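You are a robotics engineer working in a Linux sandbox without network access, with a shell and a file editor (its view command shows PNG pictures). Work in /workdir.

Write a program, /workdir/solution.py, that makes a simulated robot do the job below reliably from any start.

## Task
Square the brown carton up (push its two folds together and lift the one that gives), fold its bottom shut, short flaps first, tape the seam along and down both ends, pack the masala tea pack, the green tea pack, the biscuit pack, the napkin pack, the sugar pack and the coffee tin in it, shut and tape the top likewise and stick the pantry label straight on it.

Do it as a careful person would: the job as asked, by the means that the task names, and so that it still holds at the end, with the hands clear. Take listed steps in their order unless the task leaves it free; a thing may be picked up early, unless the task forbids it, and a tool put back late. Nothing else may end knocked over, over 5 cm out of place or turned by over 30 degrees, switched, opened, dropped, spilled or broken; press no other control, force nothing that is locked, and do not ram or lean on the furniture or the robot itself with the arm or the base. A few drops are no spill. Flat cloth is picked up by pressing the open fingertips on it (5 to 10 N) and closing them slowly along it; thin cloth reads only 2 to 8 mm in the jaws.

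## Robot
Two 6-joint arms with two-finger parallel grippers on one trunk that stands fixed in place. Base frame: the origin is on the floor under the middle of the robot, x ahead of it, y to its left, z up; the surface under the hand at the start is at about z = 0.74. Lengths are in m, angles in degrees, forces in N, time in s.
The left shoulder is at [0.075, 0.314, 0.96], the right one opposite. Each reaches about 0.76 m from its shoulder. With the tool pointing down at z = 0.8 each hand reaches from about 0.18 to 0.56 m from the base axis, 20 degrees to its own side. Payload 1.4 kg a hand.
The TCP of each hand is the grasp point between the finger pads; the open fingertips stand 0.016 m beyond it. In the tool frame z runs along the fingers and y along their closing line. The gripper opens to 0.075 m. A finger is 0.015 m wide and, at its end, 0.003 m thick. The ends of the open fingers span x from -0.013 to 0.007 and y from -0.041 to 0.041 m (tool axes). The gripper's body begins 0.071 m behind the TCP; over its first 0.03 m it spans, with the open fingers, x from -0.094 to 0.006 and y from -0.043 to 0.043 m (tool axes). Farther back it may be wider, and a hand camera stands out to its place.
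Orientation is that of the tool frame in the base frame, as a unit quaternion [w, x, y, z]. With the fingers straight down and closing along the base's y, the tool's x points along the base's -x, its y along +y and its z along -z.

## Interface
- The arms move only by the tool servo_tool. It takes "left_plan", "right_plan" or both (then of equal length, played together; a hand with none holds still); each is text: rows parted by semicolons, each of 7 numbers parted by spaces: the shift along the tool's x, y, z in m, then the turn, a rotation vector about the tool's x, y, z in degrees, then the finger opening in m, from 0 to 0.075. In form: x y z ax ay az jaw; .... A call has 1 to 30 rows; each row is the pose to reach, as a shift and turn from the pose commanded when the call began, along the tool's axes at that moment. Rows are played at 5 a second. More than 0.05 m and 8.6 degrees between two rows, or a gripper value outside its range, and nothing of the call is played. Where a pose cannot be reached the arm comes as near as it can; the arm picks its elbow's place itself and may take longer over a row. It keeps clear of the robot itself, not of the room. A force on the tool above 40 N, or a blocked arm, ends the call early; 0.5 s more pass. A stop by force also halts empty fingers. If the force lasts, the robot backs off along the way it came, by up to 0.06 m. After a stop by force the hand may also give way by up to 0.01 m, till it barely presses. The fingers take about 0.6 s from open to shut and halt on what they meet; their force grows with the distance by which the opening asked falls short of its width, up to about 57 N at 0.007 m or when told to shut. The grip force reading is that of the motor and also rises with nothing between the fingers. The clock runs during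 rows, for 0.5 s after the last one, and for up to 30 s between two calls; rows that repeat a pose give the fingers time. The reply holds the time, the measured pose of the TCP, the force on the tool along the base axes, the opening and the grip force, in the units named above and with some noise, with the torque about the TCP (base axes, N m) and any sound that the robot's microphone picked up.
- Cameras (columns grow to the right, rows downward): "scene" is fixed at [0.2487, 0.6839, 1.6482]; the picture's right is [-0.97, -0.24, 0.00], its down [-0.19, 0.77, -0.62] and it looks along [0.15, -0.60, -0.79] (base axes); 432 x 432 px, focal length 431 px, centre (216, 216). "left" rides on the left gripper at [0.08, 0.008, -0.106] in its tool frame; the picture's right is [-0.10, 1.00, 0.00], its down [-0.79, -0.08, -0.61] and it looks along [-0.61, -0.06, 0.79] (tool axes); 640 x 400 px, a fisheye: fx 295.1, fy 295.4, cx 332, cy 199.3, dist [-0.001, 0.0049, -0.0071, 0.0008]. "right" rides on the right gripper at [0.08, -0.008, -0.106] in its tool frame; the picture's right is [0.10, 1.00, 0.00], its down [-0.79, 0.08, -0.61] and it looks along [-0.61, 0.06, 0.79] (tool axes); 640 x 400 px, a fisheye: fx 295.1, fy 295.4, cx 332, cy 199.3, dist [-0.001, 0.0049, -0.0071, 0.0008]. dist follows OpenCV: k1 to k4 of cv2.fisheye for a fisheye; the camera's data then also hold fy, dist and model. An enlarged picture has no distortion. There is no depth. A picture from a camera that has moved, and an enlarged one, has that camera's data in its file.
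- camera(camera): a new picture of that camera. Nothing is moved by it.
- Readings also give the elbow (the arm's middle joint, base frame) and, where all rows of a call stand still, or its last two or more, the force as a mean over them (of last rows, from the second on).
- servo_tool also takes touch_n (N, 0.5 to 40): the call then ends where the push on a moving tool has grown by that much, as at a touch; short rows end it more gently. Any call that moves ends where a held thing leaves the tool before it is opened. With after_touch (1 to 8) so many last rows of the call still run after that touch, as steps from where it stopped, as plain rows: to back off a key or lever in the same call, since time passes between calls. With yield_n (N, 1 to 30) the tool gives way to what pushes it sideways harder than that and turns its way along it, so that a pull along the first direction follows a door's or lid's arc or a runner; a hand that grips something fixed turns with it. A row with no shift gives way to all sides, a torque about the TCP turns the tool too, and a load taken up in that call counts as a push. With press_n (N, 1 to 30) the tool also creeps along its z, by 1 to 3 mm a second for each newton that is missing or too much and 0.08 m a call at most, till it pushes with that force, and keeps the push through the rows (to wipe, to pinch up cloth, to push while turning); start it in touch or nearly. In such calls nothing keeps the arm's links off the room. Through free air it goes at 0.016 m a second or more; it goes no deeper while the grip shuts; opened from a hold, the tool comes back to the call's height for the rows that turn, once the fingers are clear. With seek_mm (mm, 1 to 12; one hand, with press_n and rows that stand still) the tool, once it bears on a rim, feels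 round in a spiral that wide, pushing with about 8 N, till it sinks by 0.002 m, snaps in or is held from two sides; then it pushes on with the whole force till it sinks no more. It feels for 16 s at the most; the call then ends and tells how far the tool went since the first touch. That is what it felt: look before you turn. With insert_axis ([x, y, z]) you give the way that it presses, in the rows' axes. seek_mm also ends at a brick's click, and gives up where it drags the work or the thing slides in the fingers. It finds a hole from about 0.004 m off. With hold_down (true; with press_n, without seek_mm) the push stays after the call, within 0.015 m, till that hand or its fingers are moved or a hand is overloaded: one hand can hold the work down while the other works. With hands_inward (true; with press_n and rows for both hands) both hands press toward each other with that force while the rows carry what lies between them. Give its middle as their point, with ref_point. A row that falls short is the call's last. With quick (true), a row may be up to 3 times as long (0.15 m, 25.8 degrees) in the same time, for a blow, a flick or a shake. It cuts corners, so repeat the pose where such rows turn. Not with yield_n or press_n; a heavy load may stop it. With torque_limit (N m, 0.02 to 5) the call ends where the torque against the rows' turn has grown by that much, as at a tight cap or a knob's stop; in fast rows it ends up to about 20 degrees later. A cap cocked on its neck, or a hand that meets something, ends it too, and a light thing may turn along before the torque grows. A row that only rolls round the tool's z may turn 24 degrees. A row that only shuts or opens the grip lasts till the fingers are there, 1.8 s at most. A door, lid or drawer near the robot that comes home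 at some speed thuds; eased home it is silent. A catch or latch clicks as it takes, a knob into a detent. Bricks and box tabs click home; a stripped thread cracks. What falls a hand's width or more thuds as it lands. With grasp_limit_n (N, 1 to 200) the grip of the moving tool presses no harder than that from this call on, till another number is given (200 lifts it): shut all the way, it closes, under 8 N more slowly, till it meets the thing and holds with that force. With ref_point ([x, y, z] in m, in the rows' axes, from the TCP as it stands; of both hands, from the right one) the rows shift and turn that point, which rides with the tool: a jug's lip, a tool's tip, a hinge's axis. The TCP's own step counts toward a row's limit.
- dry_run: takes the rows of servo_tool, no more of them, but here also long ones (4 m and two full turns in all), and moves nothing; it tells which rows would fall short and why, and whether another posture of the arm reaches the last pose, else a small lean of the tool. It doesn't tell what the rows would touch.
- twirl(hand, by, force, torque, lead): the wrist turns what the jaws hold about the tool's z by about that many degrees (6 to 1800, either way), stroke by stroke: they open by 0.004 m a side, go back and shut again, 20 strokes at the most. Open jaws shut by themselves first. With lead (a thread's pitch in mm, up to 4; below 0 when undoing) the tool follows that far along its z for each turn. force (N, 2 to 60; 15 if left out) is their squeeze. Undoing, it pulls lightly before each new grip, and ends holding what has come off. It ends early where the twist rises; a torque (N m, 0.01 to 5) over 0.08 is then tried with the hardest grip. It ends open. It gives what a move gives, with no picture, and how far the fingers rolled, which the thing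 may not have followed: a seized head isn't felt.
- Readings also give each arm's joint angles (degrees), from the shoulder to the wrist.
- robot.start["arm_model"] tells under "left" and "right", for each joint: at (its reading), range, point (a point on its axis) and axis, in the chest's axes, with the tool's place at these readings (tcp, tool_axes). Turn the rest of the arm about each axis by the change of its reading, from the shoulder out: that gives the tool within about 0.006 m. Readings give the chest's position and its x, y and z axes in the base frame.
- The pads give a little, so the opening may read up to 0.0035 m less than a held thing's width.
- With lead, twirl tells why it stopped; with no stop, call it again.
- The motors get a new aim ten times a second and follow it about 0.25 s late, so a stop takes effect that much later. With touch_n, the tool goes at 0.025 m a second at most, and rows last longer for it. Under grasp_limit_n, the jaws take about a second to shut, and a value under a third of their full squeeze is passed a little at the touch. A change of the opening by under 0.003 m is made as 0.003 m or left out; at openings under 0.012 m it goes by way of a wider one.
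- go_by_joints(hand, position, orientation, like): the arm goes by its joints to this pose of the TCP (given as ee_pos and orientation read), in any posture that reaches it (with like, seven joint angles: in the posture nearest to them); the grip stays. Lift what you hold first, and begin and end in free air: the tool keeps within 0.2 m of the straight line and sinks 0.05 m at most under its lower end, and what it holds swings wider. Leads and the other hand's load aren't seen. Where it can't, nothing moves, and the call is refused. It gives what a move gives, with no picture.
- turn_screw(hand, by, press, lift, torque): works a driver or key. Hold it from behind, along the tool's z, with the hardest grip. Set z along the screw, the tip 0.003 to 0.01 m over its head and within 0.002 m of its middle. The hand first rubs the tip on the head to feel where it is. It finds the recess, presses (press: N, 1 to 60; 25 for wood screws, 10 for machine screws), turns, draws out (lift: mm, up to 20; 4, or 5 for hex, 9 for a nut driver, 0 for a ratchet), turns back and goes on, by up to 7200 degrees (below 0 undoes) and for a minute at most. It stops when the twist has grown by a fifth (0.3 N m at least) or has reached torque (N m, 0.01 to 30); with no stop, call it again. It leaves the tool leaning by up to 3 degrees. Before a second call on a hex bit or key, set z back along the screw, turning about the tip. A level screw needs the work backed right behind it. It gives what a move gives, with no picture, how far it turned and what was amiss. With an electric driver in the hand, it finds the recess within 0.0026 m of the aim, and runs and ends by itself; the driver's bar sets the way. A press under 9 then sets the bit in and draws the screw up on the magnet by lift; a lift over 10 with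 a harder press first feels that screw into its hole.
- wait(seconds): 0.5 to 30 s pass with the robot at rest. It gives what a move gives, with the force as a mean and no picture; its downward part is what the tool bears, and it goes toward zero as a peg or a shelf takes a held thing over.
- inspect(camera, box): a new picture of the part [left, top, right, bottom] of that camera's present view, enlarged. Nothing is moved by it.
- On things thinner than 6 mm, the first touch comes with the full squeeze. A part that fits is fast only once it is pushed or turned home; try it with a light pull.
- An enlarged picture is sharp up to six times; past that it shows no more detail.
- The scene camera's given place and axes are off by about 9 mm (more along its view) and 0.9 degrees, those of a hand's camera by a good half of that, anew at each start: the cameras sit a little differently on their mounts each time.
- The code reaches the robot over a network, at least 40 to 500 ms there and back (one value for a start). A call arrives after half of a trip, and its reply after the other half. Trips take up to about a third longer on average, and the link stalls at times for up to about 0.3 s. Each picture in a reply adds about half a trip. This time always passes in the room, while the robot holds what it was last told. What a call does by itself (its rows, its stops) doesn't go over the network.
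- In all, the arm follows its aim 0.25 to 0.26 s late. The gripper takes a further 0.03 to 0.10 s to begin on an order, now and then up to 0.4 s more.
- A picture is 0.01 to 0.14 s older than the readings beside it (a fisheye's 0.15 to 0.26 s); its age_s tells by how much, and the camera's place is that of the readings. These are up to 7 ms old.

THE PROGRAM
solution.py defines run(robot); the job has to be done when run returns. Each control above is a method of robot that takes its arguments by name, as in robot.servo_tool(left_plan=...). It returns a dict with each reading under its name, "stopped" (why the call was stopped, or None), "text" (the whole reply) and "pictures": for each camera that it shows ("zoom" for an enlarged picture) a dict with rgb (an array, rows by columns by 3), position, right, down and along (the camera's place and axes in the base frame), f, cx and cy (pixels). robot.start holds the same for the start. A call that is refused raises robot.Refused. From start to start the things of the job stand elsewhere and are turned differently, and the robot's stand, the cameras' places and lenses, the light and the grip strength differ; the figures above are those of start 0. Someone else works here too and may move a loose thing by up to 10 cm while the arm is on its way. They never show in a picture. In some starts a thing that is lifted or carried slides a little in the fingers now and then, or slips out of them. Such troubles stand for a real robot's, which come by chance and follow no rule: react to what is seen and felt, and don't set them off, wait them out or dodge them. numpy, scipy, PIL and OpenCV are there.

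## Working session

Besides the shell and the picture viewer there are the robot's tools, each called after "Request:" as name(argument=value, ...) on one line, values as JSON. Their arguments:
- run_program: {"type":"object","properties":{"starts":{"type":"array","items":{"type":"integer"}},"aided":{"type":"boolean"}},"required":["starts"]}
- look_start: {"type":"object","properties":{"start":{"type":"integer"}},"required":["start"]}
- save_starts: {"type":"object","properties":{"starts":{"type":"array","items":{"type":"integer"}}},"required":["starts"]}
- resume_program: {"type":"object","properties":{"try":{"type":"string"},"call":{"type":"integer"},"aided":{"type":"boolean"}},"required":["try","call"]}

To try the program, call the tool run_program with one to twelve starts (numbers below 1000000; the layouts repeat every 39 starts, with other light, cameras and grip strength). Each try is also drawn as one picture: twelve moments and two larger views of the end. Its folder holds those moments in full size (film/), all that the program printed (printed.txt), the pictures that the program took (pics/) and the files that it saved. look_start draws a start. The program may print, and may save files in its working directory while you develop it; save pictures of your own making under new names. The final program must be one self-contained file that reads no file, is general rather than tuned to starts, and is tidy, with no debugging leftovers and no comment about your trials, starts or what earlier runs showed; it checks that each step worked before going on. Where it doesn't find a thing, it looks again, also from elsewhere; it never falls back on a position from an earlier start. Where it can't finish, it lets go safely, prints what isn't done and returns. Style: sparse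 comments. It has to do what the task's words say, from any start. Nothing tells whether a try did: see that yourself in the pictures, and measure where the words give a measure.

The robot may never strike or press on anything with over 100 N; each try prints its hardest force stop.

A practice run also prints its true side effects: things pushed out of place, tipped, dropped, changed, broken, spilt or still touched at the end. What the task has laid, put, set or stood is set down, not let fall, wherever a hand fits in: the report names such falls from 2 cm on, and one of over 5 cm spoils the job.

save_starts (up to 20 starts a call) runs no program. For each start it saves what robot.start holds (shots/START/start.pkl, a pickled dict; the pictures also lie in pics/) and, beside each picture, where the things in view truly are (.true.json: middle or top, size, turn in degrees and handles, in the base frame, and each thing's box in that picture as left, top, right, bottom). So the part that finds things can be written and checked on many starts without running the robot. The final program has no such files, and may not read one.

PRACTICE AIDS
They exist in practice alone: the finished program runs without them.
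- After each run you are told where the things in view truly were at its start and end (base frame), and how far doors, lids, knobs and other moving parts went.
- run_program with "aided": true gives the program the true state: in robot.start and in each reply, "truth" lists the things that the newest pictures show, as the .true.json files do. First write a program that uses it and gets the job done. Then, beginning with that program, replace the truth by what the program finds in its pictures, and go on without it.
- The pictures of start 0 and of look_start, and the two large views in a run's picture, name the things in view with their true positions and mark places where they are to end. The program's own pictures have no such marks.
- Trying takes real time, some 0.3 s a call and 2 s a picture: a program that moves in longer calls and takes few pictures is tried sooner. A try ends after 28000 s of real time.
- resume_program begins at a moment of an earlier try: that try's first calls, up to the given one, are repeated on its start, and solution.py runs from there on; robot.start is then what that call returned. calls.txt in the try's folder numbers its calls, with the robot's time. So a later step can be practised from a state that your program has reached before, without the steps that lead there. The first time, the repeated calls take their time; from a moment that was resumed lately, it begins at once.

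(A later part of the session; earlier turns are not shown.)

```bash
cd /workdir && cat src/j_flaps.py; grep -n "63[5-9]\|64[0-6]" runs/120_start233/calls.txt | cut -c1-260 | head -20
```

```text
CREASED, SHUT, OVER_GOODS, DOUBLED = 48, 94, 122, 145


def ramp_of(R, out):
    """Slope of the shut fingers' underside, from the tip inward, and the point on it that meets a flap's edge."""
    p = FINGERS @ R.T
    depth = p @ (cosd(30) * Z + sind(30) * out)
    tip, back = p[depth[:6].argmin()], p[18 + depth[18:24].argmin()]
    inward, up = (tip - back) @ out, back[2] - tip[2]
    if math.hypot(inward, up) < 0.027:
        return 90.0, None
    return math.degrees(math.atan2(up, inward)) % 360, tip + (back - tip) * 0.02 / math.hypot(inward, up)


def on_flap(hinge, out, R, a):
    """The hand's pose and its point of touch with the flap folded by a: first on its edge, then on its face."""
    up, face = cosd(a) * Z - sind(a) * out, sind(a) * Z + cosd(a) * out
    slope, point = ramp_of(R, out)
    if a < 90 - slope:
        touch = hinge + FLAP * up
        return Pose(touch - point, R), touch
    touch = hinge + 0.062 * up + CARD / 2 * face
    return against(touch, face, R), touch


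def plan_crease(rig, scene, hand, side, others):
    """The place on the hinge and the hand's axes for pressing a flap over by its edge."""
    middle, out, half = scene.carton.hinge(side)
    along, boxes, arm = cross(Z, out), scene.boxes('carton') + scene.carton.boxes(but=side), rig.arm[hand]
    options = []
    for R in LEANS:
        slope = ramp_of(R, out)[0]
        if 25 < slope < 58 and arm.margin(on_flap(middle + 0.03 * Z, out, R, 0)[0]) > 6:
            give = arm.give(on_flap(middle, out, R, 0)[0], cosd(slope) * Z + sind(slope) * out)
            for shift in (0, -0.03, 0.03):
                hinge = middle + shift * along
                score = min(ease(rig, hand, on_flap(hinge, out, R, a)[0], boxes, others) for a in (0, CREASED))
                options.append((score - abs(slope - 42) / 2 - 100 * abs(shift) - 15000 * half * give, hinge, R))
    if not options:
        raise Failed(f'the {side} flap is out of reach')
    return max(options, key=lambda o: o[0])


def plan_stop(rig, scene, hand, side, aim, others):
    """A pose in which the hand backs this wall, as nearly opposite the aim as may be."""
    middle, out, half = scene.carton.hinge(side)
    along, boxes = cross(Z, out), scene.boxes()
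    wanted = (aim - middle) @ along
    options = []
    for shift in np.clip(wanted + vec(0, -0.03, 0.03, -0.06, 0.06), 0.025 - half, half - 0.025):
        point = middle + shift * along - 0.022 * Z + CARD / 2 * out
        for R in LEANS[LEANS[:, :, 2] @ out < 0.1][::2]:
            pose = against(point, out, R)
            options.append((ease(rig, hand, pose, boxes, others) - 150 * abs(shift - wanted) - 3 * R[2, 2], pose, point))
    return max(options, key=lambda o: o[0])


def crease_flap(rig, scene, side, hand, backed=True):
    """One hand breaks the flap's crease by pressing on its edge, while the other may back the opposite wall."""
    other, carton = HANDS[hand == 'left'], scene.carton
    _, hinge, R = plan_crease(rig, scene, hand, side, [] if backed else [rig.balls[other]])
    _, out, half = carton.hinge(side)
    slope = ramp_of(R, out)[0]

    def at(a, moment=0.0, lift=0.0):
        pose, touch = on_flap(hinge + lift * Z, out, R, a)
        lean = slope - np.interp(a, (15, CREASED), (3, 15))
        force = 2 * half * moment / (FLAP * sind(lean + a)) * (cosd(lean) * Z + sind(lean) * out)
        return rig.arm[hand].braced(pose, [(touch, force)]), force @ out

    def backing(push=0.0, away=0.0):
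        return {other: rig.arm[other].braced(stop.shifted(-away * out), [(point, -max(push - 2.0, 0) * out)])} if backed else {}

    if backed:
        pusher = [rig.arm[hand].balls(rig.arm[hand].solve(at(a)[0])[0], hand_shape(0.0)) for a in (0, CREASED)]
        _, stop, point = plan_stop(rig, scene, other, SIDES[SIDES.index(side) ^ 1], hinge, pusher)
        meet(rig, scene, backing(away=0.02) | {hand: at(0, lift=0.03)[0]})
    else:
        rig.travel(hand, at(0, lift=0.03)[0], scene.boxes(), jaw=0.0)
    rig.move(**{hand: at(0)[0]}, **backing(), speed=0.06)
    for a, moment in ((0, 1.0), (12, 2.8), (30, 2.8), (CREASED, 2.2), (CREASED, 3.2), (CREASED, 4.2), (CREASED, 5.2)):
        pose, push = at(a, moment)
        rig.move(**{hand: pose}, **backing(push), speed=0.06)
        behind = (rig.pose(hand).p - at(CREASED)[0].p) @ (cosd(slope) * Z + sind(slope) * out)
        if a == CREASED or not backed: rp(rig,f'{side} {moment} {behind:.3f}')
        if rig.ended or (a == CREASED or not backed) and behind < 0.006:
            break
    rig.move(**{hand: at(30)[0]}, **backing(), speed=0.08)
    rig.move(**{hand: at(10, lift=0.035)[0]}, **backing(away=0.02), speed=0.08)
    carton.flaps[side] = CREASED / 2
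    scene.creased += [side] * int(behind < 0.006)


def creased(scene, side):
    """Goes by how often the flap was felt to give, and by its lean if it is a long one; the short ones hardly show in the outline."""
    return scene.carton.flaps[side] + 10 * scene.creased.count(side) > 16 if side in SIDES[:2] else side in scene.creased


def leaning(carton, hand, tilt, lean):
    """Fingers closing across the carton, the hand tilted to its own side and leaning toward the robot."""
    s = 1 if hand == 'left' else -1
    return carton.pose.R @ rot(Y, -lean) @ rot(X, -s * tilt) @ frame(-Z, x=s * Y)


def pressing(rig, carton, hand, side, a, moment=0.0, lift=0.0, pin=False):
    """The command with which a hand holds a flap at this angle against this moment for each metre of its crease.
    To pin a short flap it keeps low and near the crease, out of the way of the long ones."""
    middle, out, half = carton.hinge(side)
    short = side in ('left', 'right')
    lever, tilt, lean = (0.036, 60, 0) if pin else (0.064, 30 if short else 42, 12)
    middle = middle + carton.pose.R[:, 1] * (0 if short else 0.045 if hand == 'left' else -0.045)
    up, face = cosd(a) * Z - sind(a) * out, sind(a) * Z + cosd(a) * out
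    touch = middle + lever * up + CARD / 2 * face + lift * Z
    pose = against(touch, face, leaning(carton, hand, tilt, lean))
    return rig.arm[hand].braced(pose, [(touch, 2 * half * moment / lever * face)])


def press_flaps(rig, scene, jobs):
    """The hands press creased flaps down, each (side, angle), and keep them there till the folds have set. True if both pushed back."""
    carton, moment = scene.carton, dict.fromkeys(jobs, 1.7)

    def both(*steps, speed=0.06):
        rig.move(**{h: [pressing(rig, carton, h, side, min(a, end - back), *more) for a, back, *more in steps]
                    for h, (side, end) in jobs.items()}, speed=speed)

    def behind(hand, a):
        side = jobs[hand][0]
        return (rig.pose(hand).p - pressing(rig, carton, hand, side, a).p) @ (sind(a) * Z + cosd(a) * carton.hinge(side)[1])

    first = max(min(carton.flaps[side] for side, _ in jobs.values()) - 24, 0)
    meet(rig, scene, {h: pressing(rig, carton, h, side, first, 0, 0.01) for h, (side, _) in jobs.items()})
    both((max(first, 25), 0, 0.3), (max(first, 42), 0, 1.2))
    for a in (54, 66, 78):
        for _ in range(4 * (a > first)):
            rig.move(**{h: pressing(rig, carton, h, side, a, moment[h]) for h, (side, _) in jobs.items()}, speed=0.06); rp(rig,f'press {a} {[(round(moment[h],1),round(1000*behind(h,a))) for h in jobs]}')
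            slow = [h for h in jobs if behind(h, a) > 0.006 and moment[h] < 3.5]
            moment.update({h: moment[h] + 0.5 for h in slow})
            if not slow:
                break
    both((90, 0, 1.8), (115, 0, 1.6), (160, 0, 1.6))
    rig.wait(25)
    rp(rig,f'held {jobs} lag {[round(1000*behind(h,j[1])) for h,j in jobs.items()]}')
    held = all(behind(h, end) > -0.019 for h, (_, end) in jobs.items())
    both((160, 25), (160, 50), (45, 0, 0, 0.01), (30, 0, 0, 0.04), speed=0.08); rp(rig,'rest')
    carton.flaps.update({side: 0.6 * end * held for side, end in jobs.values()})
    scene.creased = [side for side in scene.creased if held or side not in dict(jobs.values())]
    return held


def fold_pair(rig, scene, jobs):
    """Creases two opposite flaps and presses them till they keep half of their fold or more."""
    sides = [side for side, _ in jobs.values() if side in SIDES[:2]]
    for more in (0, 3, 6):
        if scene.carton.shut or min(scene.carton.flaps['left'], scene.carton.flaps['right']) > 80:
            bring(rig, scene, scene.bench, near=0.03, askew=8)
        for hand in sorted(jobs, key=lambda hand: jobs[hand][0] != 'far'):
            for _ in range(3):
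                if not creased(scene, jobs[hand][0]):
                    crease_flap(rig, scene, jobs[hand][0], hand)
                    see_carton(rig, scene, flaps=sides)
            if not creased(scene, jobs[hand][0]):
                raise Failed(f'the {jobs[hand][0]} flap could not be creased')
        held = press_flaps(rig, scene, {hand: (side, end + more) for hand, (side, end) in jobs.items()})
        scene.carton.skew = 0.0
        see_carton(rig, scene, flaps=sides)
        if held and all(scene.carton.flaps[side] > 45 for side in sides):
            return
    raise Failed('the flaps do not stay folded')


def trap_right_flap(rig, scene):
    """The goods keep the right flap from being folded far enough to stay flat, so a hand holds it till the long flaps lean over it."""
    def pin(a, moment=0.0, lift=0.0):
        return pressing(rig, scene.carton, 'right', 'right', a, moment, lift, pin=True)

    for _ in range(3):
        bring(rig, scene, scene.bench, near=0.02, askew=6)
        meet(rig, scene, {'right': pin(60, 0, 0.02), 'left': sided('left', *SURVEY[-1])})
        rig.settle('right', pin(60, 0, 0.02), within=0.003)
        rig.move(right=[pin(80, 0.3), pin(102, 1.0)], speed=0.06); rp(rig,'pinned')
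        scene.carton.flaps['right'] = 85
        for side in ('far', 'near'):
            if not creased(scene, side):
                crease_flap(rig, scene, side, 'left', backed=False)
        rig.move(right=[pin(80), pin(60, 0, 0.02)], speed=0.06); rp(rig,'unpinned')
        see_carton(rig, scene, flaps=('near', 'far'))
        if creased(scene, 'far') and creased(scene, 'near'):
            return
    raise Failed('the right flap does not stay under the long ones')


def fold_bottom_short(rig, scene):
    fold_pair(rig, scene, {'left': ('left', DOUBLED), 'right': ('right', DOUBLED)})


def fold_top_short(rig, scene):
    fold_pair(rig, scene, {'left': ('left', DOUBLED), 'right': ('right', OVER_GOODS)})
    trap_right_flap(rig, scene)


def fold_long(rig, scene):
    fold_pair(rig, scene, {'left': ('near', SHUT), 'right': ('far', SHUT)})
335:335 635.5 s servo_tool
336:336 641.0 s servo_tool
337:337 641.0 s camera
338:338 641.1 s camera
339:339 642.3 s wait
635:635 1296.9 s servo_tool
636:636 1300.6 s servo_tool
637:637 1302.0 s servo_tool
638:638 1304.1 s servo_tool
639:639 1309.9 s servo_tool
640:640 1310.8 s servo_tool
641:641 1310.9 s camera
642:642 1311.0 s camera
643:643 1311.1 s inspect
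644:644 1312.2 s servo_tool
645:645 1313.4 s servo_tool
646:646 1313.5 s camera
806:806 1640.6 s servo_tool
807:807 1645.3 s servo_tool
808:808 1645.3 s camera
```

```bash
cd /workdir && ls runs/120_start233 && cat runs/120_start233/marks.txt | tail -5; grep -n "left the tool" -r runs/1[01]*/trace.txt runs/12*/trace.txt 2>/dev/null | cut -c1-330 | head -40; cat exp/dev.py | head -120
```

```text
calls.txt
carton_0284.pkl
carton_0297.pkl
carton_0311.pkl
carton_0325.pkl
carton_0338.pkl
carton_0353.pkl
carton_0366.pkl
carton_0379.pkl
carton_0389.pkl
carton_0456.pkl
carton_0468.pkl
carton_0477.pkl
carton_0486.pkl
carton_0495.pkl
carton_0504.pkl
carton_0562.pkl
carton_0574.pkl
carton_0586.pkl
carton_0596.pkl
carton_0629.pkl
carton_0694.pkl
carton_0709.pkl
carton_0718.pkl
carton_0728.pkl
carton_0750.pkl
carton_0759.pkl
carton_0769.pkl
carton_0799.pkl
carton_0809.pkl
carton_0819.pkl
carton_0864.pkl
carton_0885.pkl
carton_0897.pkl
carton_0913.pkl
carton_0929.pkl
carton_0945.pkl
carton_0951.pkl
carton_0967.pkl
carton_0983.pkl
carton_0999.pkl
carton_1005.pkl
carton_1022.pkl
carton_1039.pkl
carton_1055.pkl
film
film.png
gun.txt
log.txt
mark_bshort.pkl
mark_flaps.pkl
mark_half.pkl
mark_packed.pkl
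mark_room.pkl
mark_side.pkl
mark_square.pkl
mark_stands.pkl
mark_stock.pkl
mark_strip1.pkl
mark_strip2.pkl
mark_upright.pkl
marks.txt
pics
printed.txt
solution.py
stock.pkl
trace.txt
half 505 1025.9 0.2346 0.148 1.0713 0.245 -0.1694 1.0343
strip2 565 1136.6 0.2382 0.1481 1.0758 0.2883 -0.2943 0.9936
side 575 1163.3 0.319 0.1002 0.99 0.3371 -0.1323 1.0248
upright 587 1194.0 0.1971 0.0923 1.0815 0.1989 -0.1878 1.0291
packed 886 1796.4 0.1696 0.1085 1.0662 0.1876 -0.1705 1.0337


# ---- dev
import pickle,os,glob
_Rig=Rig
def truth(r):
    t = r.get('truth') or []
    if isinstance(t, dict): t = t.get('things', t)
    return {x['name']: x for x in t}
def gun_truth(T):
    t=T['red tape gun']; R=rot(Z,t['yaw'])
    return Pose(np.array(t['centre'])+R@vec(0.037,0.0095,0),R)
def gun_full(g,T):
    t=T['red tape gun']; c,h=np.array(t['centre']),np.array(t['handles'][0])
    gy=g.pose('right').R[:,1]
    d=c-h
    gy=gy*np.sign(gy@d) if abs(gy@d)>0.006 else gy
    e=unit(d); n=unit(gy-e*(e@gy)); a=math.atan2(0.0175,0.093)
    gx=e*math.cos(a)-n*math.sin(a); gy=e*math.sin(a)+n*math.cos(a)
    R=np.column_stack([gx,gy,np.cross(gx,gy)])
    return Pose(c+R@vec(0.037,0.0095,0),R)
def start_no(): return int(os.getcwd().split('start')[-1])
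def theta(T):
    for n in ('left','right'):
        if f'brown carton {n} wall' in T: return T[f'brown carton {n} wall']['now']
    return 180-T['brown carton back wall']['now']
def wall_frames(th):
    t=0.00175; c,s=math.cos(math.radians(th)),math.sin(math.radians(th))
    e=vec(0,-c,s); n=vec(0,s,c); a=vec(0,-0.125,t); b=vec(0,0.125,t)
    return dict(front=(vec(0,0,0),Z,None), right=(a+0.085*e-t*n,n,a), left=(b+0.085*e+t*n,-n,b+0.17*e), back=(vec(0,0,t)+0.17*e+t*Z,-Z,a+0.17*e))
def carton_pose(T):
    """(pose of the front wall's centre, theta) from whatever parts are seen"""
    def fit(th):
        W=wall_frames(th); A,B=[],[]
        for n,t in T.items():
            w=n.split()[2:]
            if not n.startswith('brown carton') or w==['inside']: continue
            if not w: A.append(0*Z); B.append(t['centre']); continue
            c,nn,pv=W[w[0]]
            if w[1]=='wall': A+=[c,pv]; B+=[t['centre'],t['pivot']]; continue
            d=X if w[1]=='top' else -X; a=math.radians(t['now']); p=c+0.0505*d
            A+=[p,p+0.0425*(math.cos(a)*d+math.sin(a)*nn)]; B+=[t['pivot'],t['centre']]
        A,B=np.array(A),np.array(B); R=Rotation.align_vectors(B-B.mean(0),A-A.mean(0))[0].as_matrix()
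        P=Pose(B.mean(0)-R@A.mean(0),R); return P,np.abs(P@A-B).max()
    try: th=theta(T)
    except KeyError: th=min(np.arange(60,110,1.0),key=lambda a:fit(a)[1])
    return fit(th)[0],th
def carton_mid(T):
    P,th=carton_pose(T); W=wall_frames(th); return Pose(P@((W['left'][0]+W['right'][0])/2),P.R),th
def flaps(T):
    return ' '.join(''.join(w[0] for w in n.split()[2:4])+f"={t['now']:.0f}" for n,t in sorted(T.items()) if n.endswith('flap') and abs(t['now'])>1.5)
def cstate(T):
    try: M,th=carton_mid(T)
    except Exception as e: return 'unseen'
    return f"M {np.round(M.p,3).tolist()} rv {np.round(np.degrees(rotvec(M.R))).astype(int).tolist()} th {th:.0f} {flaps(T)}"
```

```bash
cd /workdir && cat src/f_scene.py src/e_carton.py
```

```text
def find_placard(points):
    """A box round the leaning board at the back, from the points seen on it."""
    points = points[(points[:, 2] > 0.79) & (points[:, 2] < 1.02) & (points[:, 0] > 0.5) & (points[:, 0] < 1.0) & (np.abs(points[:, 1] - 0.05) < 0.42)]
    if len(points) < 20:
        return []
    terms = np.c_[np.ones(len(points)), points[:, 1:] - (0, TABLE)]
    plane = least_squares(lambda c: (terms @ c - points[:, 0]) / 0.003, (np.median(points[:, 0]) - 0.06, 0, 0.4), loss='cauchy').x
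    on = points[np.abs(terms @ plane - points[:, 0]) < 0.008]
    y = np.percentile(on[:, 1], (2, 98)).mean()
    foot = Pose([plane[0] + plane[1] * y, y, TABLE], frame(vec(plane[2], 0, 1), y=vec(plane[1], 1, 0)))
    return [box_of(foot, block((0, -0.225, 0), (0.1, 0.225, 0.3)))]


class Scene:
    """Where the things on the table are."""

    def __init__(self, rig, views, points):
        sight = Sight(rig, views)
        self.fixed, self.goods, self.carton, self.creased = find_placard(points), {}, None, []
        self.sheet, self.label, self.found, self.sight = None, None, None, sight
        self.gun, self.gun_home, self.holster, self.grip = None, None, None, None
        self.sheet = self.sure('carton', find_sheet(sight))
        self.gun = self.sure('tape gun', find_gun(sight, self.boxes()))
        self.label = self.sure('label', find_label(sight))
        self.fixed.append(box_of(self.label, FEEDER))
        for name in GOODS:
            self.goods[name] = self.sure(name, find_good(sight, name, self.boxes()))
        corners = np.vstack([pose @ (CORNERS * half) for pose, half in self.boxes()[len(self.fixed):]])
        self.low, self.high = corners[:, :2].min(0), corners[:, :2].max(0)
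        bare = sight.plan(TABLE, lambda p: p.table)[30:90].mean(0) > 0.5
        self.high[1] = max(y for y, ok in zip(TABLETOP[0, :, 1], bare) if y < self.high[1] + (0.16 if ok else 0.0))
        self.low[0] = max(self.low[0], 0.19, find_edge(sight) + 0.012)

    @staticmethod
    def sure(name, found):
        if found[1] < 0.5:
            raise Failed(f'the {name} was not found')
        return found[0]

    def boxes(self, *but):
        boxes = list(self.fixed) + [(pose, GOODS[name][1] / 2) for name, pose in self.goods.items() if name not in but]
        if self.sheet is not None and 'carton' not in but:
            boxes.append(box_of(self.sheet, SHEET[0]))
        if self.carton is not None and 'carton' not in but:
            boxes += self.carton.boxes()
        if self.gun is not None and 'gun' not in but:
            boxes += [box_of(self.gun, part) for part in GUN + [GUN_HEAD]]
        if self.label is not None and 'label' not in but:
            boxes.append(box_of(self.label, LABEL))
        return boxes

    def on_sheet(self, point, margin=0.0):
        return self.sheet is not None and gap(np.r_[point[:2], TABLE, 0][None], [(box_of(self.sheet, SHEET[0])[0], vec(0.1355, 0.2115, 1))]) < -margin

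    def inland(self, points):
        """How far points lie within the part of the table that is known to bear things."""
        return np.minimum(points[..., :2] - self.low, self.high - points[..., :2]).min(-1)


def heading(arm, point):
    return math.degrees(math.atan2(point[1] - arm.base[1], point[0] - arm.base[0]))


def cramped_first(rig, scene, hands):
    return sorted(hands, key=lambda hand: min(rig.arm[hand].margin(rig.cmd[hand]), 20) + 1000 * min(rig.room(hand, rig.joints(hand), scene.boxes()), 0.03))


def rest(rig, scene, *hands):
    for hand in cramped_first(rig, scene, hands or HANDS):
        if np.linalg.norm(rig.cmd[hand].p - sided(hand, *SURVEY[-1]).p) > 0.01:
            rig.travel(hand, sided(hand, *SURVEY[-1]), scene.boxes(), jaw=OPEN if rig.load[hand] is None else None)


def meet(rig, scene, goals, jaw=0.0):
    """Both hands go to their poses, the first after the second has made way."""
    first, second = goals
    arm = rig.arm[first]
    if gap_between(arm.balls(arm.solve(goals[first])[0], rig.shape(first, OPEN)), rig.balls[second]) < 0.03:
        rest(rig, scene, second)
    for hand, goal in goals.items():
        rig.travel(hand, goal, scene.boxes(), jaw=jaw)


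def vantage(rig, hand, points, boxes, normal=None):
    """A free pose from which the hand's camera has these points in view, and faces their normal if one is given."""
    arm, mount, lens, s = rig.arm[hand], rig.mount[hand], rig.lens[hand], 1 if hand == 'left' else -1
    here, options = arm.solve(rig.cmd[hand])[0], []
    for swerve, tilt, roll, far in itertools.product((0, -15, 15, -30, -45), (25, 40, 55, 70), range(-60, 61, 30), (0.3, 0.36, 0.42, 0.48)):
        aim = leaned(heading(arm, points.mean(0)) + s * swerve, tilt, s * roll)
        pose = Pose(points.mean(0) - far * aim[:, 2] - aim @ rot(Y, 22) @ mount.p, aim @ rot(Y, 22))
        q, reach = arm.solve(pose)
        if reach > 8:
            seen = lens.sample(lens.pose @ (pose @ mount).inv() @ points[None], lens.free.astype(np.float32)).mean()
            seen += 0 if normal is None else min(-aim[:, 2] @ normal, 0.7)
            options.append((seen - 0.5 * far - abs(swerve) / 300 - np.abs(q - here).max() / 1500, q, pose))
    options.sort(key=lambda o: -o[0])
    return next((pose for _, q, pose in options if rig.room(hand, q, boxes, rig.shape(hand, OPEN)) > 0.03), sided(hand, *SURVEY[1]))


def overview(rig, scene, parts, hands=HANDS):
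    """Each hand takes a picture of these shapes from its own side."""
    points = np.vstack(parts)
    for hand in cramped_first(rig, scene, hands):
        rig.travel(hand, vantage(rig, hand, points, scene.boxes()), scene.boxes(), jaw=OPEN)
    return Sight(rig, [rig.look(hand) for hand in hands])


def see_carton(rig, scene, *others, **free):
    """Finds the carton about where it should be, or else in one of these other states."""
    for wider in (False, True):
        scene.sight = look_round(rig, scene) if wider else overview(rig, scene, scene.carton.outline())
        carton, quality = max((find_carton(scene.sight, guess, **free) for guess in (scene.carton, *others)), key=lambda f: f[1])
        if quality > 0.7:
            scene.carton = carton
            return carton
    raise Failed('the carton does not stand as it should')


def see_sheet(rig, scene):
    pose, quality = find_sheet(overview(rig, scene, [scene.sheet @ SHEET[0]]), scene.sheet)
    if quality < 0.7:
        pose, quality = find_sheet(look_round(rig, scene))
    if quality < 0.7:
        raise Failed('the flat carton was lost')
    scene.sheet = pose
    return pose


def look_round(rig, scene, postures=(1, 2, 4, 6), hands=HANDS):
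    """New pictures of the whole table."""
    views = []
    rest(rig, scene)
    for hand in hands:
        for pose in (sided(hand, *SURVEY[k]) for k in postures):
            if rig.clearance(hand, pose, scene.boxes(), OPEN) > 0.02:
                rig.travel(hand, pose, scene.boxes(), jaw=OPEN)
                views.append(rig.look(hand))
    return Sight(rig, views)


def reaching(rig, hand, point, tilts=(0, 10, 20, 30, 40, 50), roll=0):
    """The most upright pose with the TCP at this point that is well within reach."""
    poses = [Pose(point, leaned(heading(rig.arm[hand], point), tilt, roll)) for tilt in tilts]
    return next((p for p in poses if rig.arm[hand].margin(p, p.shifted(0.06 * Z)) > 8), None)


def feel_table(rig, scene):
    """Each hand touches the bare table at three places far apart."""
    touches, views, boxes = [], [], scene.boxes()
    for hand in HANDS:
        spots = [reaching(rig, hand, p + (TABLE + 0.016) * Z, (0, 10, 20)) for p in TABLETOP[::4, ::4][outside(boxes, 0.032)[::4, ::4]]
                 if scene.inland(p) > 0.015 and p[0] > 0.24]
        spots = [p for p in spots if p and rig.room(hand, rig.arm[hand].solve(p.shifted(0.03 * Z))[0], boxes, hand_shape(0.0)) > 0.022][::2]
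        if len(spots) < 3:
            continue
        for spot in max(itertools.combinations(spots[::1 + len(spots) // 40], 3), key=lambda c: abs(cross(c[1].p - c[0].p, c[2].p - c[0].p)[2])):
            rig.travel(hand, spot.shifted(0.05 * Z), boxes, jaw=0.0)
            views.append(rig.look(hand))
            rig.move(**{hand: spot.shifted(0.016 * Z)}, speed=0.08)
            if rig.touch(hand, -Z, 0.045):
                touches.append((hand, rig.reading(hand)))
            rig.move(**{hand: spot.shifted(0.06 * Z)})
        rest(rig, scene, hand)
    return touches, views


def take_stock(rig):
    """Checks the arms against what they see and feel, and finds the things."""
    for last in (False, True):
        views = survey(rig)
        points = calibrate(rig, views)
        rig.grey = {h: table_colour([v for v in views if v.hand == h]) for h in HANDS}
        rig.lens = {v.hand: v for v in views}
        try:
            touches, more = feel_table(rig, Scene(rig, views, points))
            return Scene(rig, views, calibrate(rig, views + more, touches))
        except Failed:
            if last:
                raise


LONG, WIDE, HIGH, FLAP, CARD = 0.2535, 0.1735, 0.101, 0.085, 0.0035
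SIDES = ('near', 'far', 'left', 'right')
LYING = rot(Y, -90)
SEAM = np.linspace((0, -0.115, 2 * CARD), (0, 0.1, 2 * CARD), 40)


class Carton:
    """Its frame is at the middle of the rim that is up or faces the robot: z out of that end, y along the long walls."""

    def __init__(self, pose, skew=0.0, flaps=None, shut=False):
        self.pose, self.skew, self.shut = pose, skew, shut
        self.flaps = dict.fromkeys(SIDES, 0.0) | (flaps or {})
        self.depth = HIGH + (0.002 if shut else FLAP)

    def at(self, pose):
        return Carton(pose, self.skew, self.flaps, self.shut)

    def moved(self, dx, dy, turn):
        return self.at(Pose(self.pose.p + (dx, dy, 0), rot(Z, turn) @ self.pose.R))

    def skewed(self, skew):
        """The carton leaning by this much; a wall that lies on the table stays in place."""
        shift = WIDE / 2 * self.pose.R[2, 0] * vec(cosd(skew) - cosd(self.skew), sind(skew) - sind(self.skew), 0)
        return Carton(self.pose @ Pose(shift), skew, self.flaps, self.shut)

    def renamed(self):
        """The same carton, with its sides named anew after it was turned half round."""
        flaps = {side: self.flaps[SIDES[k ^ 1]] for k, side in enumerate(SIDES)}
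        return Carton(self.pose @ Pose(0 * Z, rot(Z, 180)), self.skew, flaps, self.shut)

    def lying(self):
        return self.pose.R[2, 2] < 0.5

    def middle(self):
        return self.pose @ (-HIGH / 2 * Z)

    def yaw(self):
        return math.degrees(math.atan2(-self.pose.R[0, 1], self.pose.R[1, 1]))

    def hinge(self, side):
        """The middle of a wall's rim, the outward direction and half the wall's length."""
        x, y, z = self.pose.R.T
        across = cosd(self.skew) * x + sind(self.skew) * y
        s = 1 if side in ('far', 'left') else -1
        if side in ('near', 'far'):
            return self.pose.p + s * WIDE / 2 * across, s * x, LONG / 2
        return self.pose.p + s * LONG / 2 * y, s * cross(z, across), WIDE / 2

    def boxes(self, but=None):
        boxes, z = [], self.pose.R[:, 2]
        for side in SIDES:
            middle, out, half = self.hinge(side)
            boxes.append((Pose(middle - self.depth / 2 * z, frame(z, x=out)), vec(0.002, half, self.depth / 2)))
            up = cosd(self.flaps[side]) * z - sind(self.flaps[side]) * out
            if side != but:
                boxes.append((Pose(middle + FLAP / 2 * up, frame(up, y=cross(z, out))), vec(0.002, half, FLAP / 2)))
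        return boxes

    def outline(self):
        """The convex parts that make up what is seen of it."""
        parts, rim, z = [], [], self.pose.R[:, 2]
        for side in SIDES:
            middle, out, half = self.hinge(side)
            ends = middle + CARD / 2 * out + np.outer((1, -1), cross(z, out)) * half
            parts.append(np.vstack([ends, ends + FLAP * (cosd(self.flaps[side]) * z - sind(self.flaps[side]) * out)]))
            rim += [ends, ends - self.depth * z]
        return parts + [np.vstack(rim)]


def find_carton(sight, guess, skews=None, flaps=()):
    """Fits the carton's outline, and with it its skew (from any of these) and the angles of these flaps."""
    def carton(x):
        c = guess.skewed(x[3]).moved(*x[:3])
        c.flaps.update(zip(flaps, x[4:]))
        return c

    def evidence(p):
        card = p.like('card', 'orange') if guess.flaps['near'] > 80 or guess.shut else p.like('card')
        return 2 * card - 1 + p.dark * (1 - card)

    patches = sight.patches(guess.middle(), 0.25, 288, 6)
    rest = vec(*[guess.flaps[side] for side in flaps])
    shifts = ((0, 0), (0.04, 0), (-0.04, 0), (0, 0.04), (0, -0.04))
    fit = Fit(patches, evidence, lambda x: carton(x).outline(),
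              [(*d, turn, skew, *rest) for d in shifts for turn in (0, -12, 12) for skew in skews or [guess.skew]],
              [0.01, 0.01, 4, 4 * bool(skews)] + [10] * len(flaps), lambda x: 1e-7 * np.sum((x[4:] - rest) ** 2))
    return carton(fit.x), fit.quality


def taped(sight, carton, line, normal):
    """The share of the points along a face's middle where it is more orange than to either side."""
    points = carton.pose @ (line + vec(-0.056, -0.048, -0.011, -0.008, 0.008, 0.011, 0.048, 0.056)[:, None, None] * X)
    shares = []
    for view in sight.views:
        patch = Patch(view, sight.grey[view.hand], points=points)
        blue, free = patch.tint[..., 1], patch.free[2:6].all(0)
        beside = np.percentile(blue[[0, 1, 6, 7]][patch.free[[0, 1, 6, 7]]], 30) if patch.free.mean() > 0.7 else -np.inf
        if unit(view.pose.p - points.mean((0, 1))) @ normal > 0.25 and free.mean() > 0.7:
            shares.append((blue[2:6].mean(0) < beside - 0.11)[free].mean())
    return max(shares, default=0.0)
```

```bash
cd /workdir && grep -n "^63[4-9]\|^64[0-9]\|^65[0-9]\|^66[0-9]" runs/120_start233/trace.txt | cut -c1-260 | head -40; grep -il "left the" runs/1*/trace.txt runs/1*/log.txt | head -30; grep -n -i "left the\|slip" runs/120_start233/log.txt | cut -c1-400
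```

```text
504:634 t1296 pack_good>pick l[601,174,808]F[-1,0,0]w75 M [0.337, -0.002, 0.793] rv [124, -7, 124] th 88 bb=90 rb=90
505:635 t1297 pack_good>pick l[601,175,773]F[-5,2,1]w75 M [0.337, -0.002, 0.793] rv [124, -7, 124] th 88 bb=90 rb=90
506:636 t1301 pack_good>pick l[600,176,770]F[1,-1,1]w46 M [0.337, -0.002, 0.793] rv [124, -7, 124] th 88 bb=90 rb=90
507:637 t1302 pack_good>pick l[597,177,820]F[0,-1,-2]w46 M [0.337, -0.002, 0.793] rv [124, -7, 124] th 88 bb=90 rb=90
508:638 t1304 stow>travel l[638,158,919]F[0,0,-1]w36 M [0.338, -0.002, 0.793] rv [124, -7, 124] th 88 rb=90
509:639 t1310 pack_good>stow l[344,-42,873]F[4,6,18]w0 M [0.26, -0.078, 0.792] rv [124, -6, 124] th 88 bb=90 bt=24 rb=90
510:640 t1311 stow>lower_into l[344,-43,871]F[2,10,25]w0 M [0.26, -0.078, 0.793] rv [124, -6, 124] th 88 bb=90 bt=25 rb=90
511:644 t1312 stow>lower_into l[344,-42,873]F[2,8,15]w0 M [0.26, -0.078, 0.792] rv [125, -6, 125] th 88 bt=25 fb=90 rb=90
512:645 t1313 stow>lower_into l[344,-43,872]F[1,5,24]w0 M [0.26, -0.078, 0.792] rv [125, -6, 125] th 88 bt=26 fb=90 rb=90
513:649 t1315 stow>lower_into l[344,-43,873]F[1,7,15]w0 M [0.26, -0.078, 0.792] rv [125, -6, 125] th 88 bb=90 bt=25 fb=90 rb=90
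514:650 t1316 stow>lower_into l[345,-45,871]F[-3,11,24]w0 M [0.26, -0.079, 0.792] rv [125, -6, 125] th 88 bb=90 bt=25 fb=90 rb=90
515:654 t1317 stow>lower_into l[344,-45,873]F[4,5,17]w0 M [0.26, -0.079, 0.792] rv [125, -6, 125] th 88 bt=25 fb=90 rb=90
516:655 t1319 stow>lower_into l[342,-46,871]F[2,9,25]w0 M [0.26, -0.079, 0.792] rv [125, -6, 125] th 88 bt=28 fb=90 rb=90
517:659 t1320 stow>lower_into l[344,-45,873]F[0,7,15]w0 M [0.26, -0.079, 0.792] rv [125, -6, 125] th 88 bb=90 bt=26 fb=90 rb=90
518:660 t1321 stow>lower_into l[344,-54,871]F[0,7,22]w0 M [0.261, -0.087, 0.792] rv [124, -7, 124] th 88 bb=90 bt=27 fb=90 rb=90
519:664 t1323 stow>lower_into l[345,-53,873]F[3,2,15]w0 M [0.261, -0.087, 0.792] rv [124, -7, 124] th 88 bb=90 bt=27 fb=90 rb=90
520:665 t1324 stow>lower_into l[343,-56,874]F[-1,2,22]w0 M [0.261, -0.087, 0.792] rv [124, -7, 124] th 88 bb=90 bt=28 fb=90 rb=90
521:669 t1325 stow>lower_into l[344,-57,875]F[1,6,12]w0 M [0.261, -0.087, 0.792] rv [124, -7, 124] th 88 bb=90 bt=26 fb=90 rb=90
runs/104_start41/log.txt
runs/106_start105/log.txt
runs/106_start106/log.txt
runs/107_start105/log.txt
runs/109_start126/log.txt
runs/109_start130/log.txt
runs/109_start131/log.txt
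runs/109_start132/log.txt
runs/109_start140/log.txt
runs/110_start121/log.txt
runs/110_start141/log.txt
runs/111_start126/log.txt
runs/111_start156/log.txt
runs/111_start166/log.txt
runs/113_start163/log.txt
runs/119_start234/log.txt
runs/120_start224/log.txt
runs/120_start225/log.txt
runs/120_start233/log.txt
runs/120_start234/log.txt
17:STOP c187 ['carry', 'w', 'pick'] stopped in row 4 (right hand): the held thing left the tool; the commanded pose is now the measured one [[9, 64, 47, 54, 85, 109]]
18:t281 c187 pick bis right (-10, 0.0, 12) True w 0.0238 inhand [-18, -10, 57] believed [-2, 0, 11] stopped in row 4 (right hand): the held thing left the tool;
22:STOP c214 ['carry', 'w', 'pick'] stopped in row 4 (right hand): the held thing left the tool; the commanded pose is now the measured one [[12, 70, 37, 63, 95, 112]]
23:t336 c214 pick bis right (0, 0.0, 12) True w 0.0399 inhand [-7, 1, 19] believed [-3, 0, 11] stopped in row 4 (right hand): the held thing left the tool;
118:STOP c638 ['w', 'stow', 'travel'] stopped in row 7 (left hand): the held thing left the tool; the commanded pose is now the measured one [[12, 46, 62, 30, 91, 35]]
```

```bash
cd /workdir && sed -n '/upright/,$p' runs/120_start233/log.txt | cut -c1-330 | head -70; cat exp/dev2.py | cut -c1-260 | head -90
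```

```text
[upright call 587 t=1194 real 726]
t1219 c596 see_carton q0.91 at [0.332, 0.007, 0.792] yaw -6.6 err [-3, 6, 1] 0.4 skew 0.0/1.6 [0, 0, 0, 0] lb=90 
t1230 c599 see_good mas True err [-5, 1] -1.1 
t1238 c604 pick mas left (30, -0.021, 0) True w 0.0462 inhand [-27, -4, 28] believed [-23, 0, 25] 
  low [ 0.001 -0.    -0.   ] l F[1, 0, 0] w0.0455 M [0.335, 0.001, 0.794] rv [124, -8, 123] th 88 bb=90 fb=90 lb=90 rb=90 
  set [ 0.    -0.009 -0.002] in[21, -82] h2 yaw2 tilt6 l F[1, 0, 1] w0.0455 M [0.335, -0.0, 0.792] rv [124, -8, 124] th 88 bb=90 fb=90 lb=90 
t1256 c614 stow mas True mas in[22, -82] h-1 yaw2 tilt0 
  low [ 0.     0.    -0.001] l F[-1, 1, 2] w0.0 M [0.335, -0.0, 0.792] rv [124, -8, 124] th 88 bb=90 fb=90 lb=90 
  pushed [-0.004 -0.001  0.   ] in[56, -81] h-1 yaw1 tilt0 l F[-3, 1, -2] w0.0 M [0.338, -0.002, 0.792] rv [124, -7, 124] th 88 bb=90 fb=90 lb=90 
t1282 c629 see_carton q0.87 at [0.331, 0.003, 0.792] yaw -7.4 err [-6, 5, 1] -1.2 skew 0.0/1.6 [0, 0, 0, 0] fb=90 
t1294 c633 see_good gre True err [-6, 10] 2.1 
t1302 c637 pick gre left (30, -0.021, 0) True w 0.0462 inhand [-25, -11, 27] believed [-22, 0, 25] 
STOP c638 ['w', 'stow', 'travel'] stopped in row 7 (left hand): the held thing left the tool; the commanded pose is now the measured one [[12, 46, 62, 30, 91, 35]]
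  BLOCKED 0.42 [ 0.039 -0.006  0.062] l F[2, 10, 25] w0.0 M [0.26, -0.078, 0.792] rv [125, -6, 125] th 88 bt=25 fb=90 rb=90 
  BLOCKED 0.42 [ 0.039 -0.006  0.063] l F[1, 5, 24] w0.0 M [0.26, -0.078, 0.792] rv [125, -6, 125] th 88 bb=90 bt=26 fb=90 rb=90 
  BLOCKED 0.42 [ 0.04  -0.008  0.062] l F[-3, 11, 24] w0.0 M [0.26, -0.079, 0.792] rv [125, -6, 125] th 88 bt=25 fb=90 rb=90 
  BLOCKED 0.42 [ 0.037 -0.009  0.062] l F[2, 9, 25] w0.0 M [0.26, -0.079, 0.792] rv [125, -6, 125] th 88 bb=90 bt=28 fb=90 rb=90 
  BLOCKED 0.42 [ 0.039 -0.017  0.062] l F[0, 7, 22] w0.0 M [0.261, -0.087, 0.792] rv [124, -7, 124] th 88 bb=90 bt=27 fb=90 rb=90 
  BLOCKED 0.42 [ 0.038 -0.019  0.065] l F[-1, 2, 22] w0.0 M [0.261, -0.087, 0.792] rv [124, -7, 124] th 88 bb=90 bt=28 fb=90 rb=90 
t1328 c671 stow gre True mas unseen | gre in[353, 242] h14 yaw52 tilt90 
  BLOCKED 0.42 [ 0.014 -0.012  0.024] l F[3, 3, 10] w0.0 M [0.249, -0.089, 0.792] rv [-127, 0, -127] th 88 bt=27 fb=90 rb=90 
  BLOCKED 0.42 [ 0.014 -0.014  0.023] l F[1, 3, 11] w0.0 M [0.249, -0.089, 0.792] rv [-127, 0, -127] th 88 bt=26 fb=90 rb=90 
  BLOCKED 0.42 [ 0.014 -0.015  0.025] l F[6, 1, 9] w0.0 M [0.249, -0.089, 0.792] rv [-127, 0, -127] th 88 bt=27 fb=90 rb=90 
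t1352 c694 see_carton q0.75 at [0.25, -0.078, 0.792] yaw -0.6 err [-26, 1, 1] 0.7 skew 0.0/1.6 [0, 0, 0, 0] bt=13 fb=90 
  low [0.    0.001 0.001] l F[0, 0, 1] w0.0 M [0.276, -0.078, 0.792] rv [127, -2, 127] th 88 bb=90 fb=90 lb=90 
  pushed [ 0.006  0.    -0.001] in[360, 197] h14 yaw46 tilt90 l F[0, 0, 1] w0.0 M [0.276, -0.078, 0.793] rv [127, -2, 127] th 88 bb=90 fb=90 lb=90 
STOP c705 ['see_carton', 'overview', 'travel'] right hand out of reach, : row 15 (row 15: the arm would meet the other arm; short by 0.021 m and 2.0 degrees) [[63, -10, 71, 73, 100, 32]]
t1386 c709 see_carton q0.88 at [0.262, -0.066, 0.792] yaw 8.3 err [-14, 13, 1] 9.6 skew 0.0/1.6 [0, 0, 0, 0] bt=13 fb=90 rb=90 
t1418 c718 see_carton q0.87 at [0.342, 0.005, 0.792] yaw -17.0 err [-2, 5, 1] -1.0 skew 0.0/1.6 [0, 0, 0, 0] bt=13 fb=90 lb=90 
t1450 c728 see_carton q0.85 at [0.331, 0.007, 0.792] yaw 0.8 err [-2, 1, 0] 1.7 skew 0.0/1.6 [0, 0, 0, 0] bt=13 lb=90 rb=90 
t1459 c731 see_good bis True err [-9, 10] 1.4 
t1467 c735 pick bis left (30, -0.021, 0) True w 0.038 inhand [-32, -7, 29] believed [-23, 0, 24] 
  low [ 0.002 -0.002  0.004] l F[1, -1, 0] w0.038 M [0.334, -0.001, 0.793] rv [127, -1, 127] th 88 bb=90 bt=13 lb=90 rb=90 
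  set [-0.   -0.01  0.  ] in[-4, -81] h1 yaw-2 tilt2 l F[0, 1, 1] w0.038 M [0.334, -0.008, 0.793] rv [127, -1, 127] th 88 bb=90 bt=13 lb=90 rb=90 
t1488 c746 stow bis True mas unseen | gre in[306, 117] h14 yaw44 tilt90 | bis in[-4, -80] h-1 yaw-2 tilt0 
t1497 c750 see_carton q0.88 at [0.325, -0.007, 0.792] yaw 5.2 err [-9, 1, 1] 5.6 skew 0.0/1.6 [0, 0, 0, 0] bt=13 fb=90 
t1527 c759 see_carton q0.87 at [0.336, 0.006, 0.792] yaw -10.8 err [-4, 6, 1] -1.1 skew 0.0/1.6 [0, 0, 0, 0] bt=13 lb=90 
t1556 c769 see_carton q0.88 at [0.327, 0.01, 0.792] yaw 1.6 err [-6, 4, 1] 2.7 skew 0.0/1.6 [0, 0, 0, 0] bt=13 rb=90 
t1568 c772 see_good nap True err [-7, 1] 1.4 
t1576 c776 pick nap left (-1, 0.026, 0) True w 0.0436 inhand [21, -4, 14] believed [23, 0, 14] 
  low [ 0.001  0.    -0.001] l F[2, -2, -1] w0.0436 M [0.333, 0.006, 0.792] rv [127, -2, 127] th 88 bb=90 bt=13 rb=90 
  set [ 0.     0.001 -0.003] in[16, 29] h5 yaw-2 tilt11 l F[0, 0, 0] w0.0436 M [0.333, 0.006, 0.792] rv [127, -2, 127] th 88 bb=90 bt=13 rb=90 
t1597 c786 stow nap True mas unseen | gre in[307, 101] h14 yaw43 tilt90 | bis in[-6, -79] h-1 yaw-4 tilt0 | nap in[17, 28] h-2 yaw-2 tilt4 
  low [-0.001  0.001 -0.001] l F[-1, 1, 1] w0.0 M [0.333, 0.006, 0.792] rv [127, -2, 127] th 88 bb=90 bt=13 rb=90 
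  pushed [-0.004 -0.    -0.003] in[53, 29] h-2 yaw8 tilt4 l F[3, -4, -2] w0.0 M [0.333, 0.006, 0.792] rv [127, -2, 127] th 88 bb=90 bt=13 rb=90 
t1617 c799 see_carton q0.85 at [0.325, 0.01, 0.792] yaw 3.2 err [-9, 4, 1] 4.4 skew 0.0/1.6 [0, 0, 0, 0] bt=13 lb=90 
t1645 c809 see_carton q0.84 at [0.337, 0.012, 0.792] yaw -8.2 err [-3, 7, 0] -0.0 skew 0.0/1.6 [0, 0, 0, 0] bt=13 lb=90 rb=90 
t1675 c819 see_carton q0.85 at [0.328, 0.008, 0.792] yaw 0.6 err [-7, 2, 0] 2.8 skew 0.0/1.6 [0, 0, 0, 0] bt=13 lb=90 rb=90 
t1687 c822 see_good sug True err [-5, 7] 2.1 
t1696 c828 pick sug left (0, 0.0, 0) True w 0.0413 inhand [-8, -8, 13] believed [-3, 0, 12] 
t1704 c833 put sug True [0.53, 0.26, 0.757] err [-5, 5] 2.0 
t1705 c835 see_good sug True err [-5, 8] 1.8 
t1714 c840 pick sug left (-1, 0.011, 0) True w 0.0413 inhand [12, -8, 11] believed [8, 0, 10] 
  low [ 0.001 -0.003  0.003] l F[1, 0, 0] w0.0413 M [0.335, 0.006, 0.792] rv [126, -2, 126] th 88 bt=13 lb=90 rb=90 
  set [ 0.002 -0.004  0.002] in[-26, 12] h4 yaw-1 tilt0 l F[-1, 3, 1] w0.0413 M [0.335, 0.006, 0.793] rv [126, -2, 126] th 88 bt=13 lb=90 rb=90 
t1734 c851 stow sug True mas unseen | gre in[304, 106] h14 yaw44 tilt90 | bis in[-6, -78] h-1 yaw-4 tilt0 | nap in[53, 30] h-2 yaw8 tilt4 | sug in[-27, 12] h-3 yaw-1 tilt3 
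  low [ 0.001 -0.001  0.003] l F[0, -1, 1] w0.0 M [0.335, 0.006, 0.792] rv [126, -2, 126] th 88 bt=13 lb=90 rb=90 
  pushed [ 0.009 -0.     0.002] in[-65, 11] h-3 yaw-3 tilt3 l F[1, 0, 0] w0.0 M [0.333, 0.006, 0.793] rv [126, -2, 127] th 88 bt=13 lb=90 rb=90 
t1753 c864 see_carton q0.85 at [0.324, 0.011, 0.792] yaw -0.4 err [-10, 4, 0] 1.4 skew 0.0/1.6 [0, 0, 0, 0] bt=13 lb=90 rb=90 
t1763 c868 see_good cof True err [-1, 8] -0.0 
t1772 c873 pick cof left (-2, 0, 0) True w 0.0475 inhand [-1, -8, 14] believed [-3, 0, 13] 
  low [-0.    -0.001  0.002] l F[-1, 2, 0] w0.0475 M [0.333, 0.006, 0.793] rv [126, -2, 127] th 88 bt=13 lb=90 rb=90 
  set [-0.     0.    -0.001] in[-12, 12] h3 yaw-56 tilt5 l F[1, -1, 0] w0.0475 M [0.333, 0.006, 0.793] rv [126, -2, 127] th 88 bt=13 lb=90 rb=90 
t1788 c881 stow cof True mas unseen | gre in[306, 112] h14 yaw-74 tilt90 | bis in[-3, -79] h-1 yaw-1 tilt0 | nap in[52, 32] h-2 yaw10 tilt4 | sug in[-65, 8] h-3 yaw-1 tilt3 | cof in[-9, 13] h-4 yaw-54 tilt0 
t1795 c885 see_carton q0.84 at [0.322, 0.01, 0.792] yaw 0.4 err [-8, 3, 1] 1.0 skew 0.0/1.6 [0, 0, 0, 0] bt=13 lb=90 
[packed call 886 t=1796 real 1083]
t1825 c897 see_carton q0.81 at [0.343, -0.025, 0.792] yaw -1.1 err [-11, 5, 0] 1.0 skew 0.0/1.6 [0, 0, 0, 0] bt=13 lb=90 
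  left 2.2 0.049 l F[-2, 12, 13] w0.0 r F[0, -2, -2] w0.0 M [0.357, -0.036, 0.792] rv [126, -3, 126] th 88 bt=13 lb=90 rt=2 
  left 3.2 0.049 l F[-1, 11, 15] w0.0 r F[0, -4, 0] w0.0 M [0.357, -0.036, 0.792] rv [126, -3, 126] th 88 bt=13 lb=90 rt=2 
  left 4.2 0.048 l F[0, 13, 16] w0.0 r F[-1, -5, -2] w0.0 M [0.357, -0.036, 0.792] rv [126, -3, 126] th 88 bt=13 lb=90 rt=2 


# ---- dev layer 2: logging robot, state snapshots
import time
def freeze(v):
    if isinstance(v,dict): return {k:freeze(x) for k,x in v.items()}
    if isinstance(v,(list,tuple)): return type(v)(freeze(x) for x in v)
    if type(v).__name__ in globals() and isinstance(globals()[type(v).__name__],type) and hasattr(v,'__dict__'):
        return {'__c':type(v).__name__,**{k:freeze(x) for k,x in v.__dict__.items() if k not in('robot','rig') and not callable(x)}}
    return v
def thaw(v):
        d={k:thaw(x) for k,x in v.items() if k!='__c'}
        if '__c' not in v: return d
        o=object.__new__(globals()[v['__c']]); o.__dict__.update(d); return o
    if isinstance(v,(list,tuple)): return type(v)(thaw(x) for x in v)
    return v
class Spy:
    def __init__(s,robot): s.r=robot; s.start=robot.start; s.T=dict(truth(robot.start)); s.now=dict(s.T); s.n=0; s.t0=time.time()
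    def __getattr__(s,k):
        f=getattr(s.r,k)
        if k=='Refused' or not callable(f): return f
        def call(**a):
            r=f(**a); s.n+=1; s.now=truth(r); s.T.update(s.now); return r
        return call
def mark(g,tag,*state):
    """snapshot for resuming: resume at the printed call"""
    g.wait(0.5) if hasattr(g,'wait') else setattr(g,'last',g.robot.wait(seconds=0.5))
    pickle.dump((g.last['clock'],g.robot.n,freeze((g,)+state)),open(f'mark_{tag}.pkl','wb'))
    print(f'[{tag} call {g.robot.n} t={g.last["clock"]:.0f} real {time.time()-g.robot.t0:.0f}]')
def restore(robot,run,tag):
    c,n,st=pickle.load(open(f'/workdir/runs/{run}/mark_{tag}.pkl','rb')); st=thaw(st); g=st[0]
    g.__dict__.setdefault('weight',dict.fromkeys(HANDS)); g.heard=''
    st[1].__dict__.setdefault('creased',[]); st[1].__dict__.setdefault('found',None)
    old={h:g.reading(h) for h in HANDS}; g.robot=Spy(robot); g.robot.n=n; g.last=robot.start
    d=max(np.linalg.norm(g.reading(h).p-old[h].p) for h in HANDS)
    if d>0.002: print('RESUME MISMATCH',d)
    return st
def keepviews(g,tag,views):
    pickle.dump((freeze(views),dict(g.robot.T),g.grey,dict(g.robot.now)),open(f'views_{tag}.pkl','wb'))
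def off(P,Q,per=360): return f"{np.round((P.p-Q.p)[:2]*1000).astype(int).tolist()} {wrap(yaw_of(P)-yaw_of(Q),per):.1f}"
def true_sheet(T):
    P=carton_pose({n:t for n,t in T.items()})[0]; return Pose([*P.p[:2],TABLE],rot(Z,yaw_of(P)))
def scene_errors(S,T):
    t=T['pantry label']; o=['label '+off(S.label,Pose(t['centre'],rot(Z,t['yaw']+90)),180),'gun '+off(S.gun,gun_truth(T))]
    if S.sheet is not None: o.append('sheet '+off(S.sheet,true_sheet(T),180))
    o+=[n[:3]+' '+off(P,Pose(T[n]['centre'],rot(Z,T[n]['yaw'])),180 if 'tin' not in n else .01) for n,P in S.goods.items()]
    print(' | '.join(o))
Rig=_Rig
def rp(g,tag):
    print(' ',tag,*[f"{h[0]} F{np.round(g.force(h)).astype(int).tolist()} w{g.width(h)}" for h in HANDS if np.linalg.norm(g.force(h))>2.5 or g.jaw[h]==0],cstate(g.robot.now),(g.ended or '')[:50])
def true_good(g,n):
    t=g.robot.T[n]; return Pose(t['centre'],rot(Z,t['yaw']))
def traced(name,say):
    f=globals()[name]
    def w(*a,**k):
        r=f(*a,**k); s=hasattr(a[0],'robot') and _safe(say)(r,*a,**k)
        if s: print(f't{a[0].last["clock"]:.0f} c{a[0].robot.n} {name}',s,(a[0].ended or '')[:60])
        return r
    globals()[name]=w
def carton_err(g,C):
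    try: M,th=carton_mid(g.robot.now)
    except Exception: return 'unseen'
    y=M.R[:,1]; z=M.R[:,0]*np.sign(M.R[:,0]@C.pose.R[:,2]); y=y*np.sign(y@C.pose.R[:,1]); e=M.R@vec(0,-cosd(th),sind(th)); x=cross(y,z); e*=np.sign(e@x)
    return f"at {np.round(C.middle(),3).tolist()} yaw {C.yaw():.1f} err {np.round(1000*(C.middle()-M.p)).astype(int).tolist()} {wrap(C.yaw()-math.degrees(math.atan2(-y[0],y[1])),180):.1f} skew {C.skew:.1f}/{math.degrees(math.asin(e@y)):.1f} {[round(v) for v in
LOOKS=[]
_find_carton=find_carton
def find_carton(sight,guess,**k):
    r=_find_carton(sight,guess,**k); LOOKS.append(r[1])
    pickle.dump(freeze((sight.views,sight.grey,guess,k,r,SPY[0].now)),open(f'carton_{SPY[0].n:04d}.pkl','wb')); return r
SPY=[]
_si=Spy.__init__
def _init(s,robot): _si(s,robot); SPY[:]=[s]
Spy.__init__=_init
per=lambda n: .01 if n==TIN else 180
traced('see_good',lambda r,g,S,n,h: f"{n[:3]} {r} err {off(S.goods[n],true_good(g,n),per(n))}")
traced('pick',lambda r,g,S,n,h,way: f"{n[:3]} {h} {way} {r is not None} w {g.width(h)} inhand {np.round(1000*(g.pose(h).inv()@true_good(g,n).p)).astype(int).tolist()} believed {r and np.round(1000*r.inv().p).astype(int).tolist()}")
traced('put',lambda r,g,S,n,h,grip,goal: f"{n[:3]} {r} {np.round(goal.p,3).tolist()} err {off(goal,true_good(g,n),per(n))}")
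traced('drag',lambda r,g,S,n,h,R,goal: f"{n[:3]} {h} err {off(goal,true_good(g,n),per(n))}")
traced('see_sheet',lambda r,g,S: f"{np.round(r.p[:2],3).tolist()} {yaw_of(r):.0f} err {off(r,true_sheet(g.robot.now))}")
traced('see_carton',lambda r,g,S,*a,**k: f"q{max(LOOKS[-1-len(a):]):.2f} "+carton_err(g,r))
def _und(r,g,S): scene_errors(S,g.robot.T); return str(r)
traced('undisturbed',_und)
def grip_truth(g):
    return gun_full(g,g.robot.T).inv()@g.pose('right')
def gs(g,S,tag,grip,file='log.txt'):
    s=''
    if 'red tape gun' in g.robot.now:
        G=gun_full(g,g.robot.now); P=G.inv()@g.pose('right')
        s=f"a{math.degrees(math.atan2(P.R[0,2],-P.R[2,2])):.0f} tcp{np.round(1000*P.p).astype(int).tolist()}"
```

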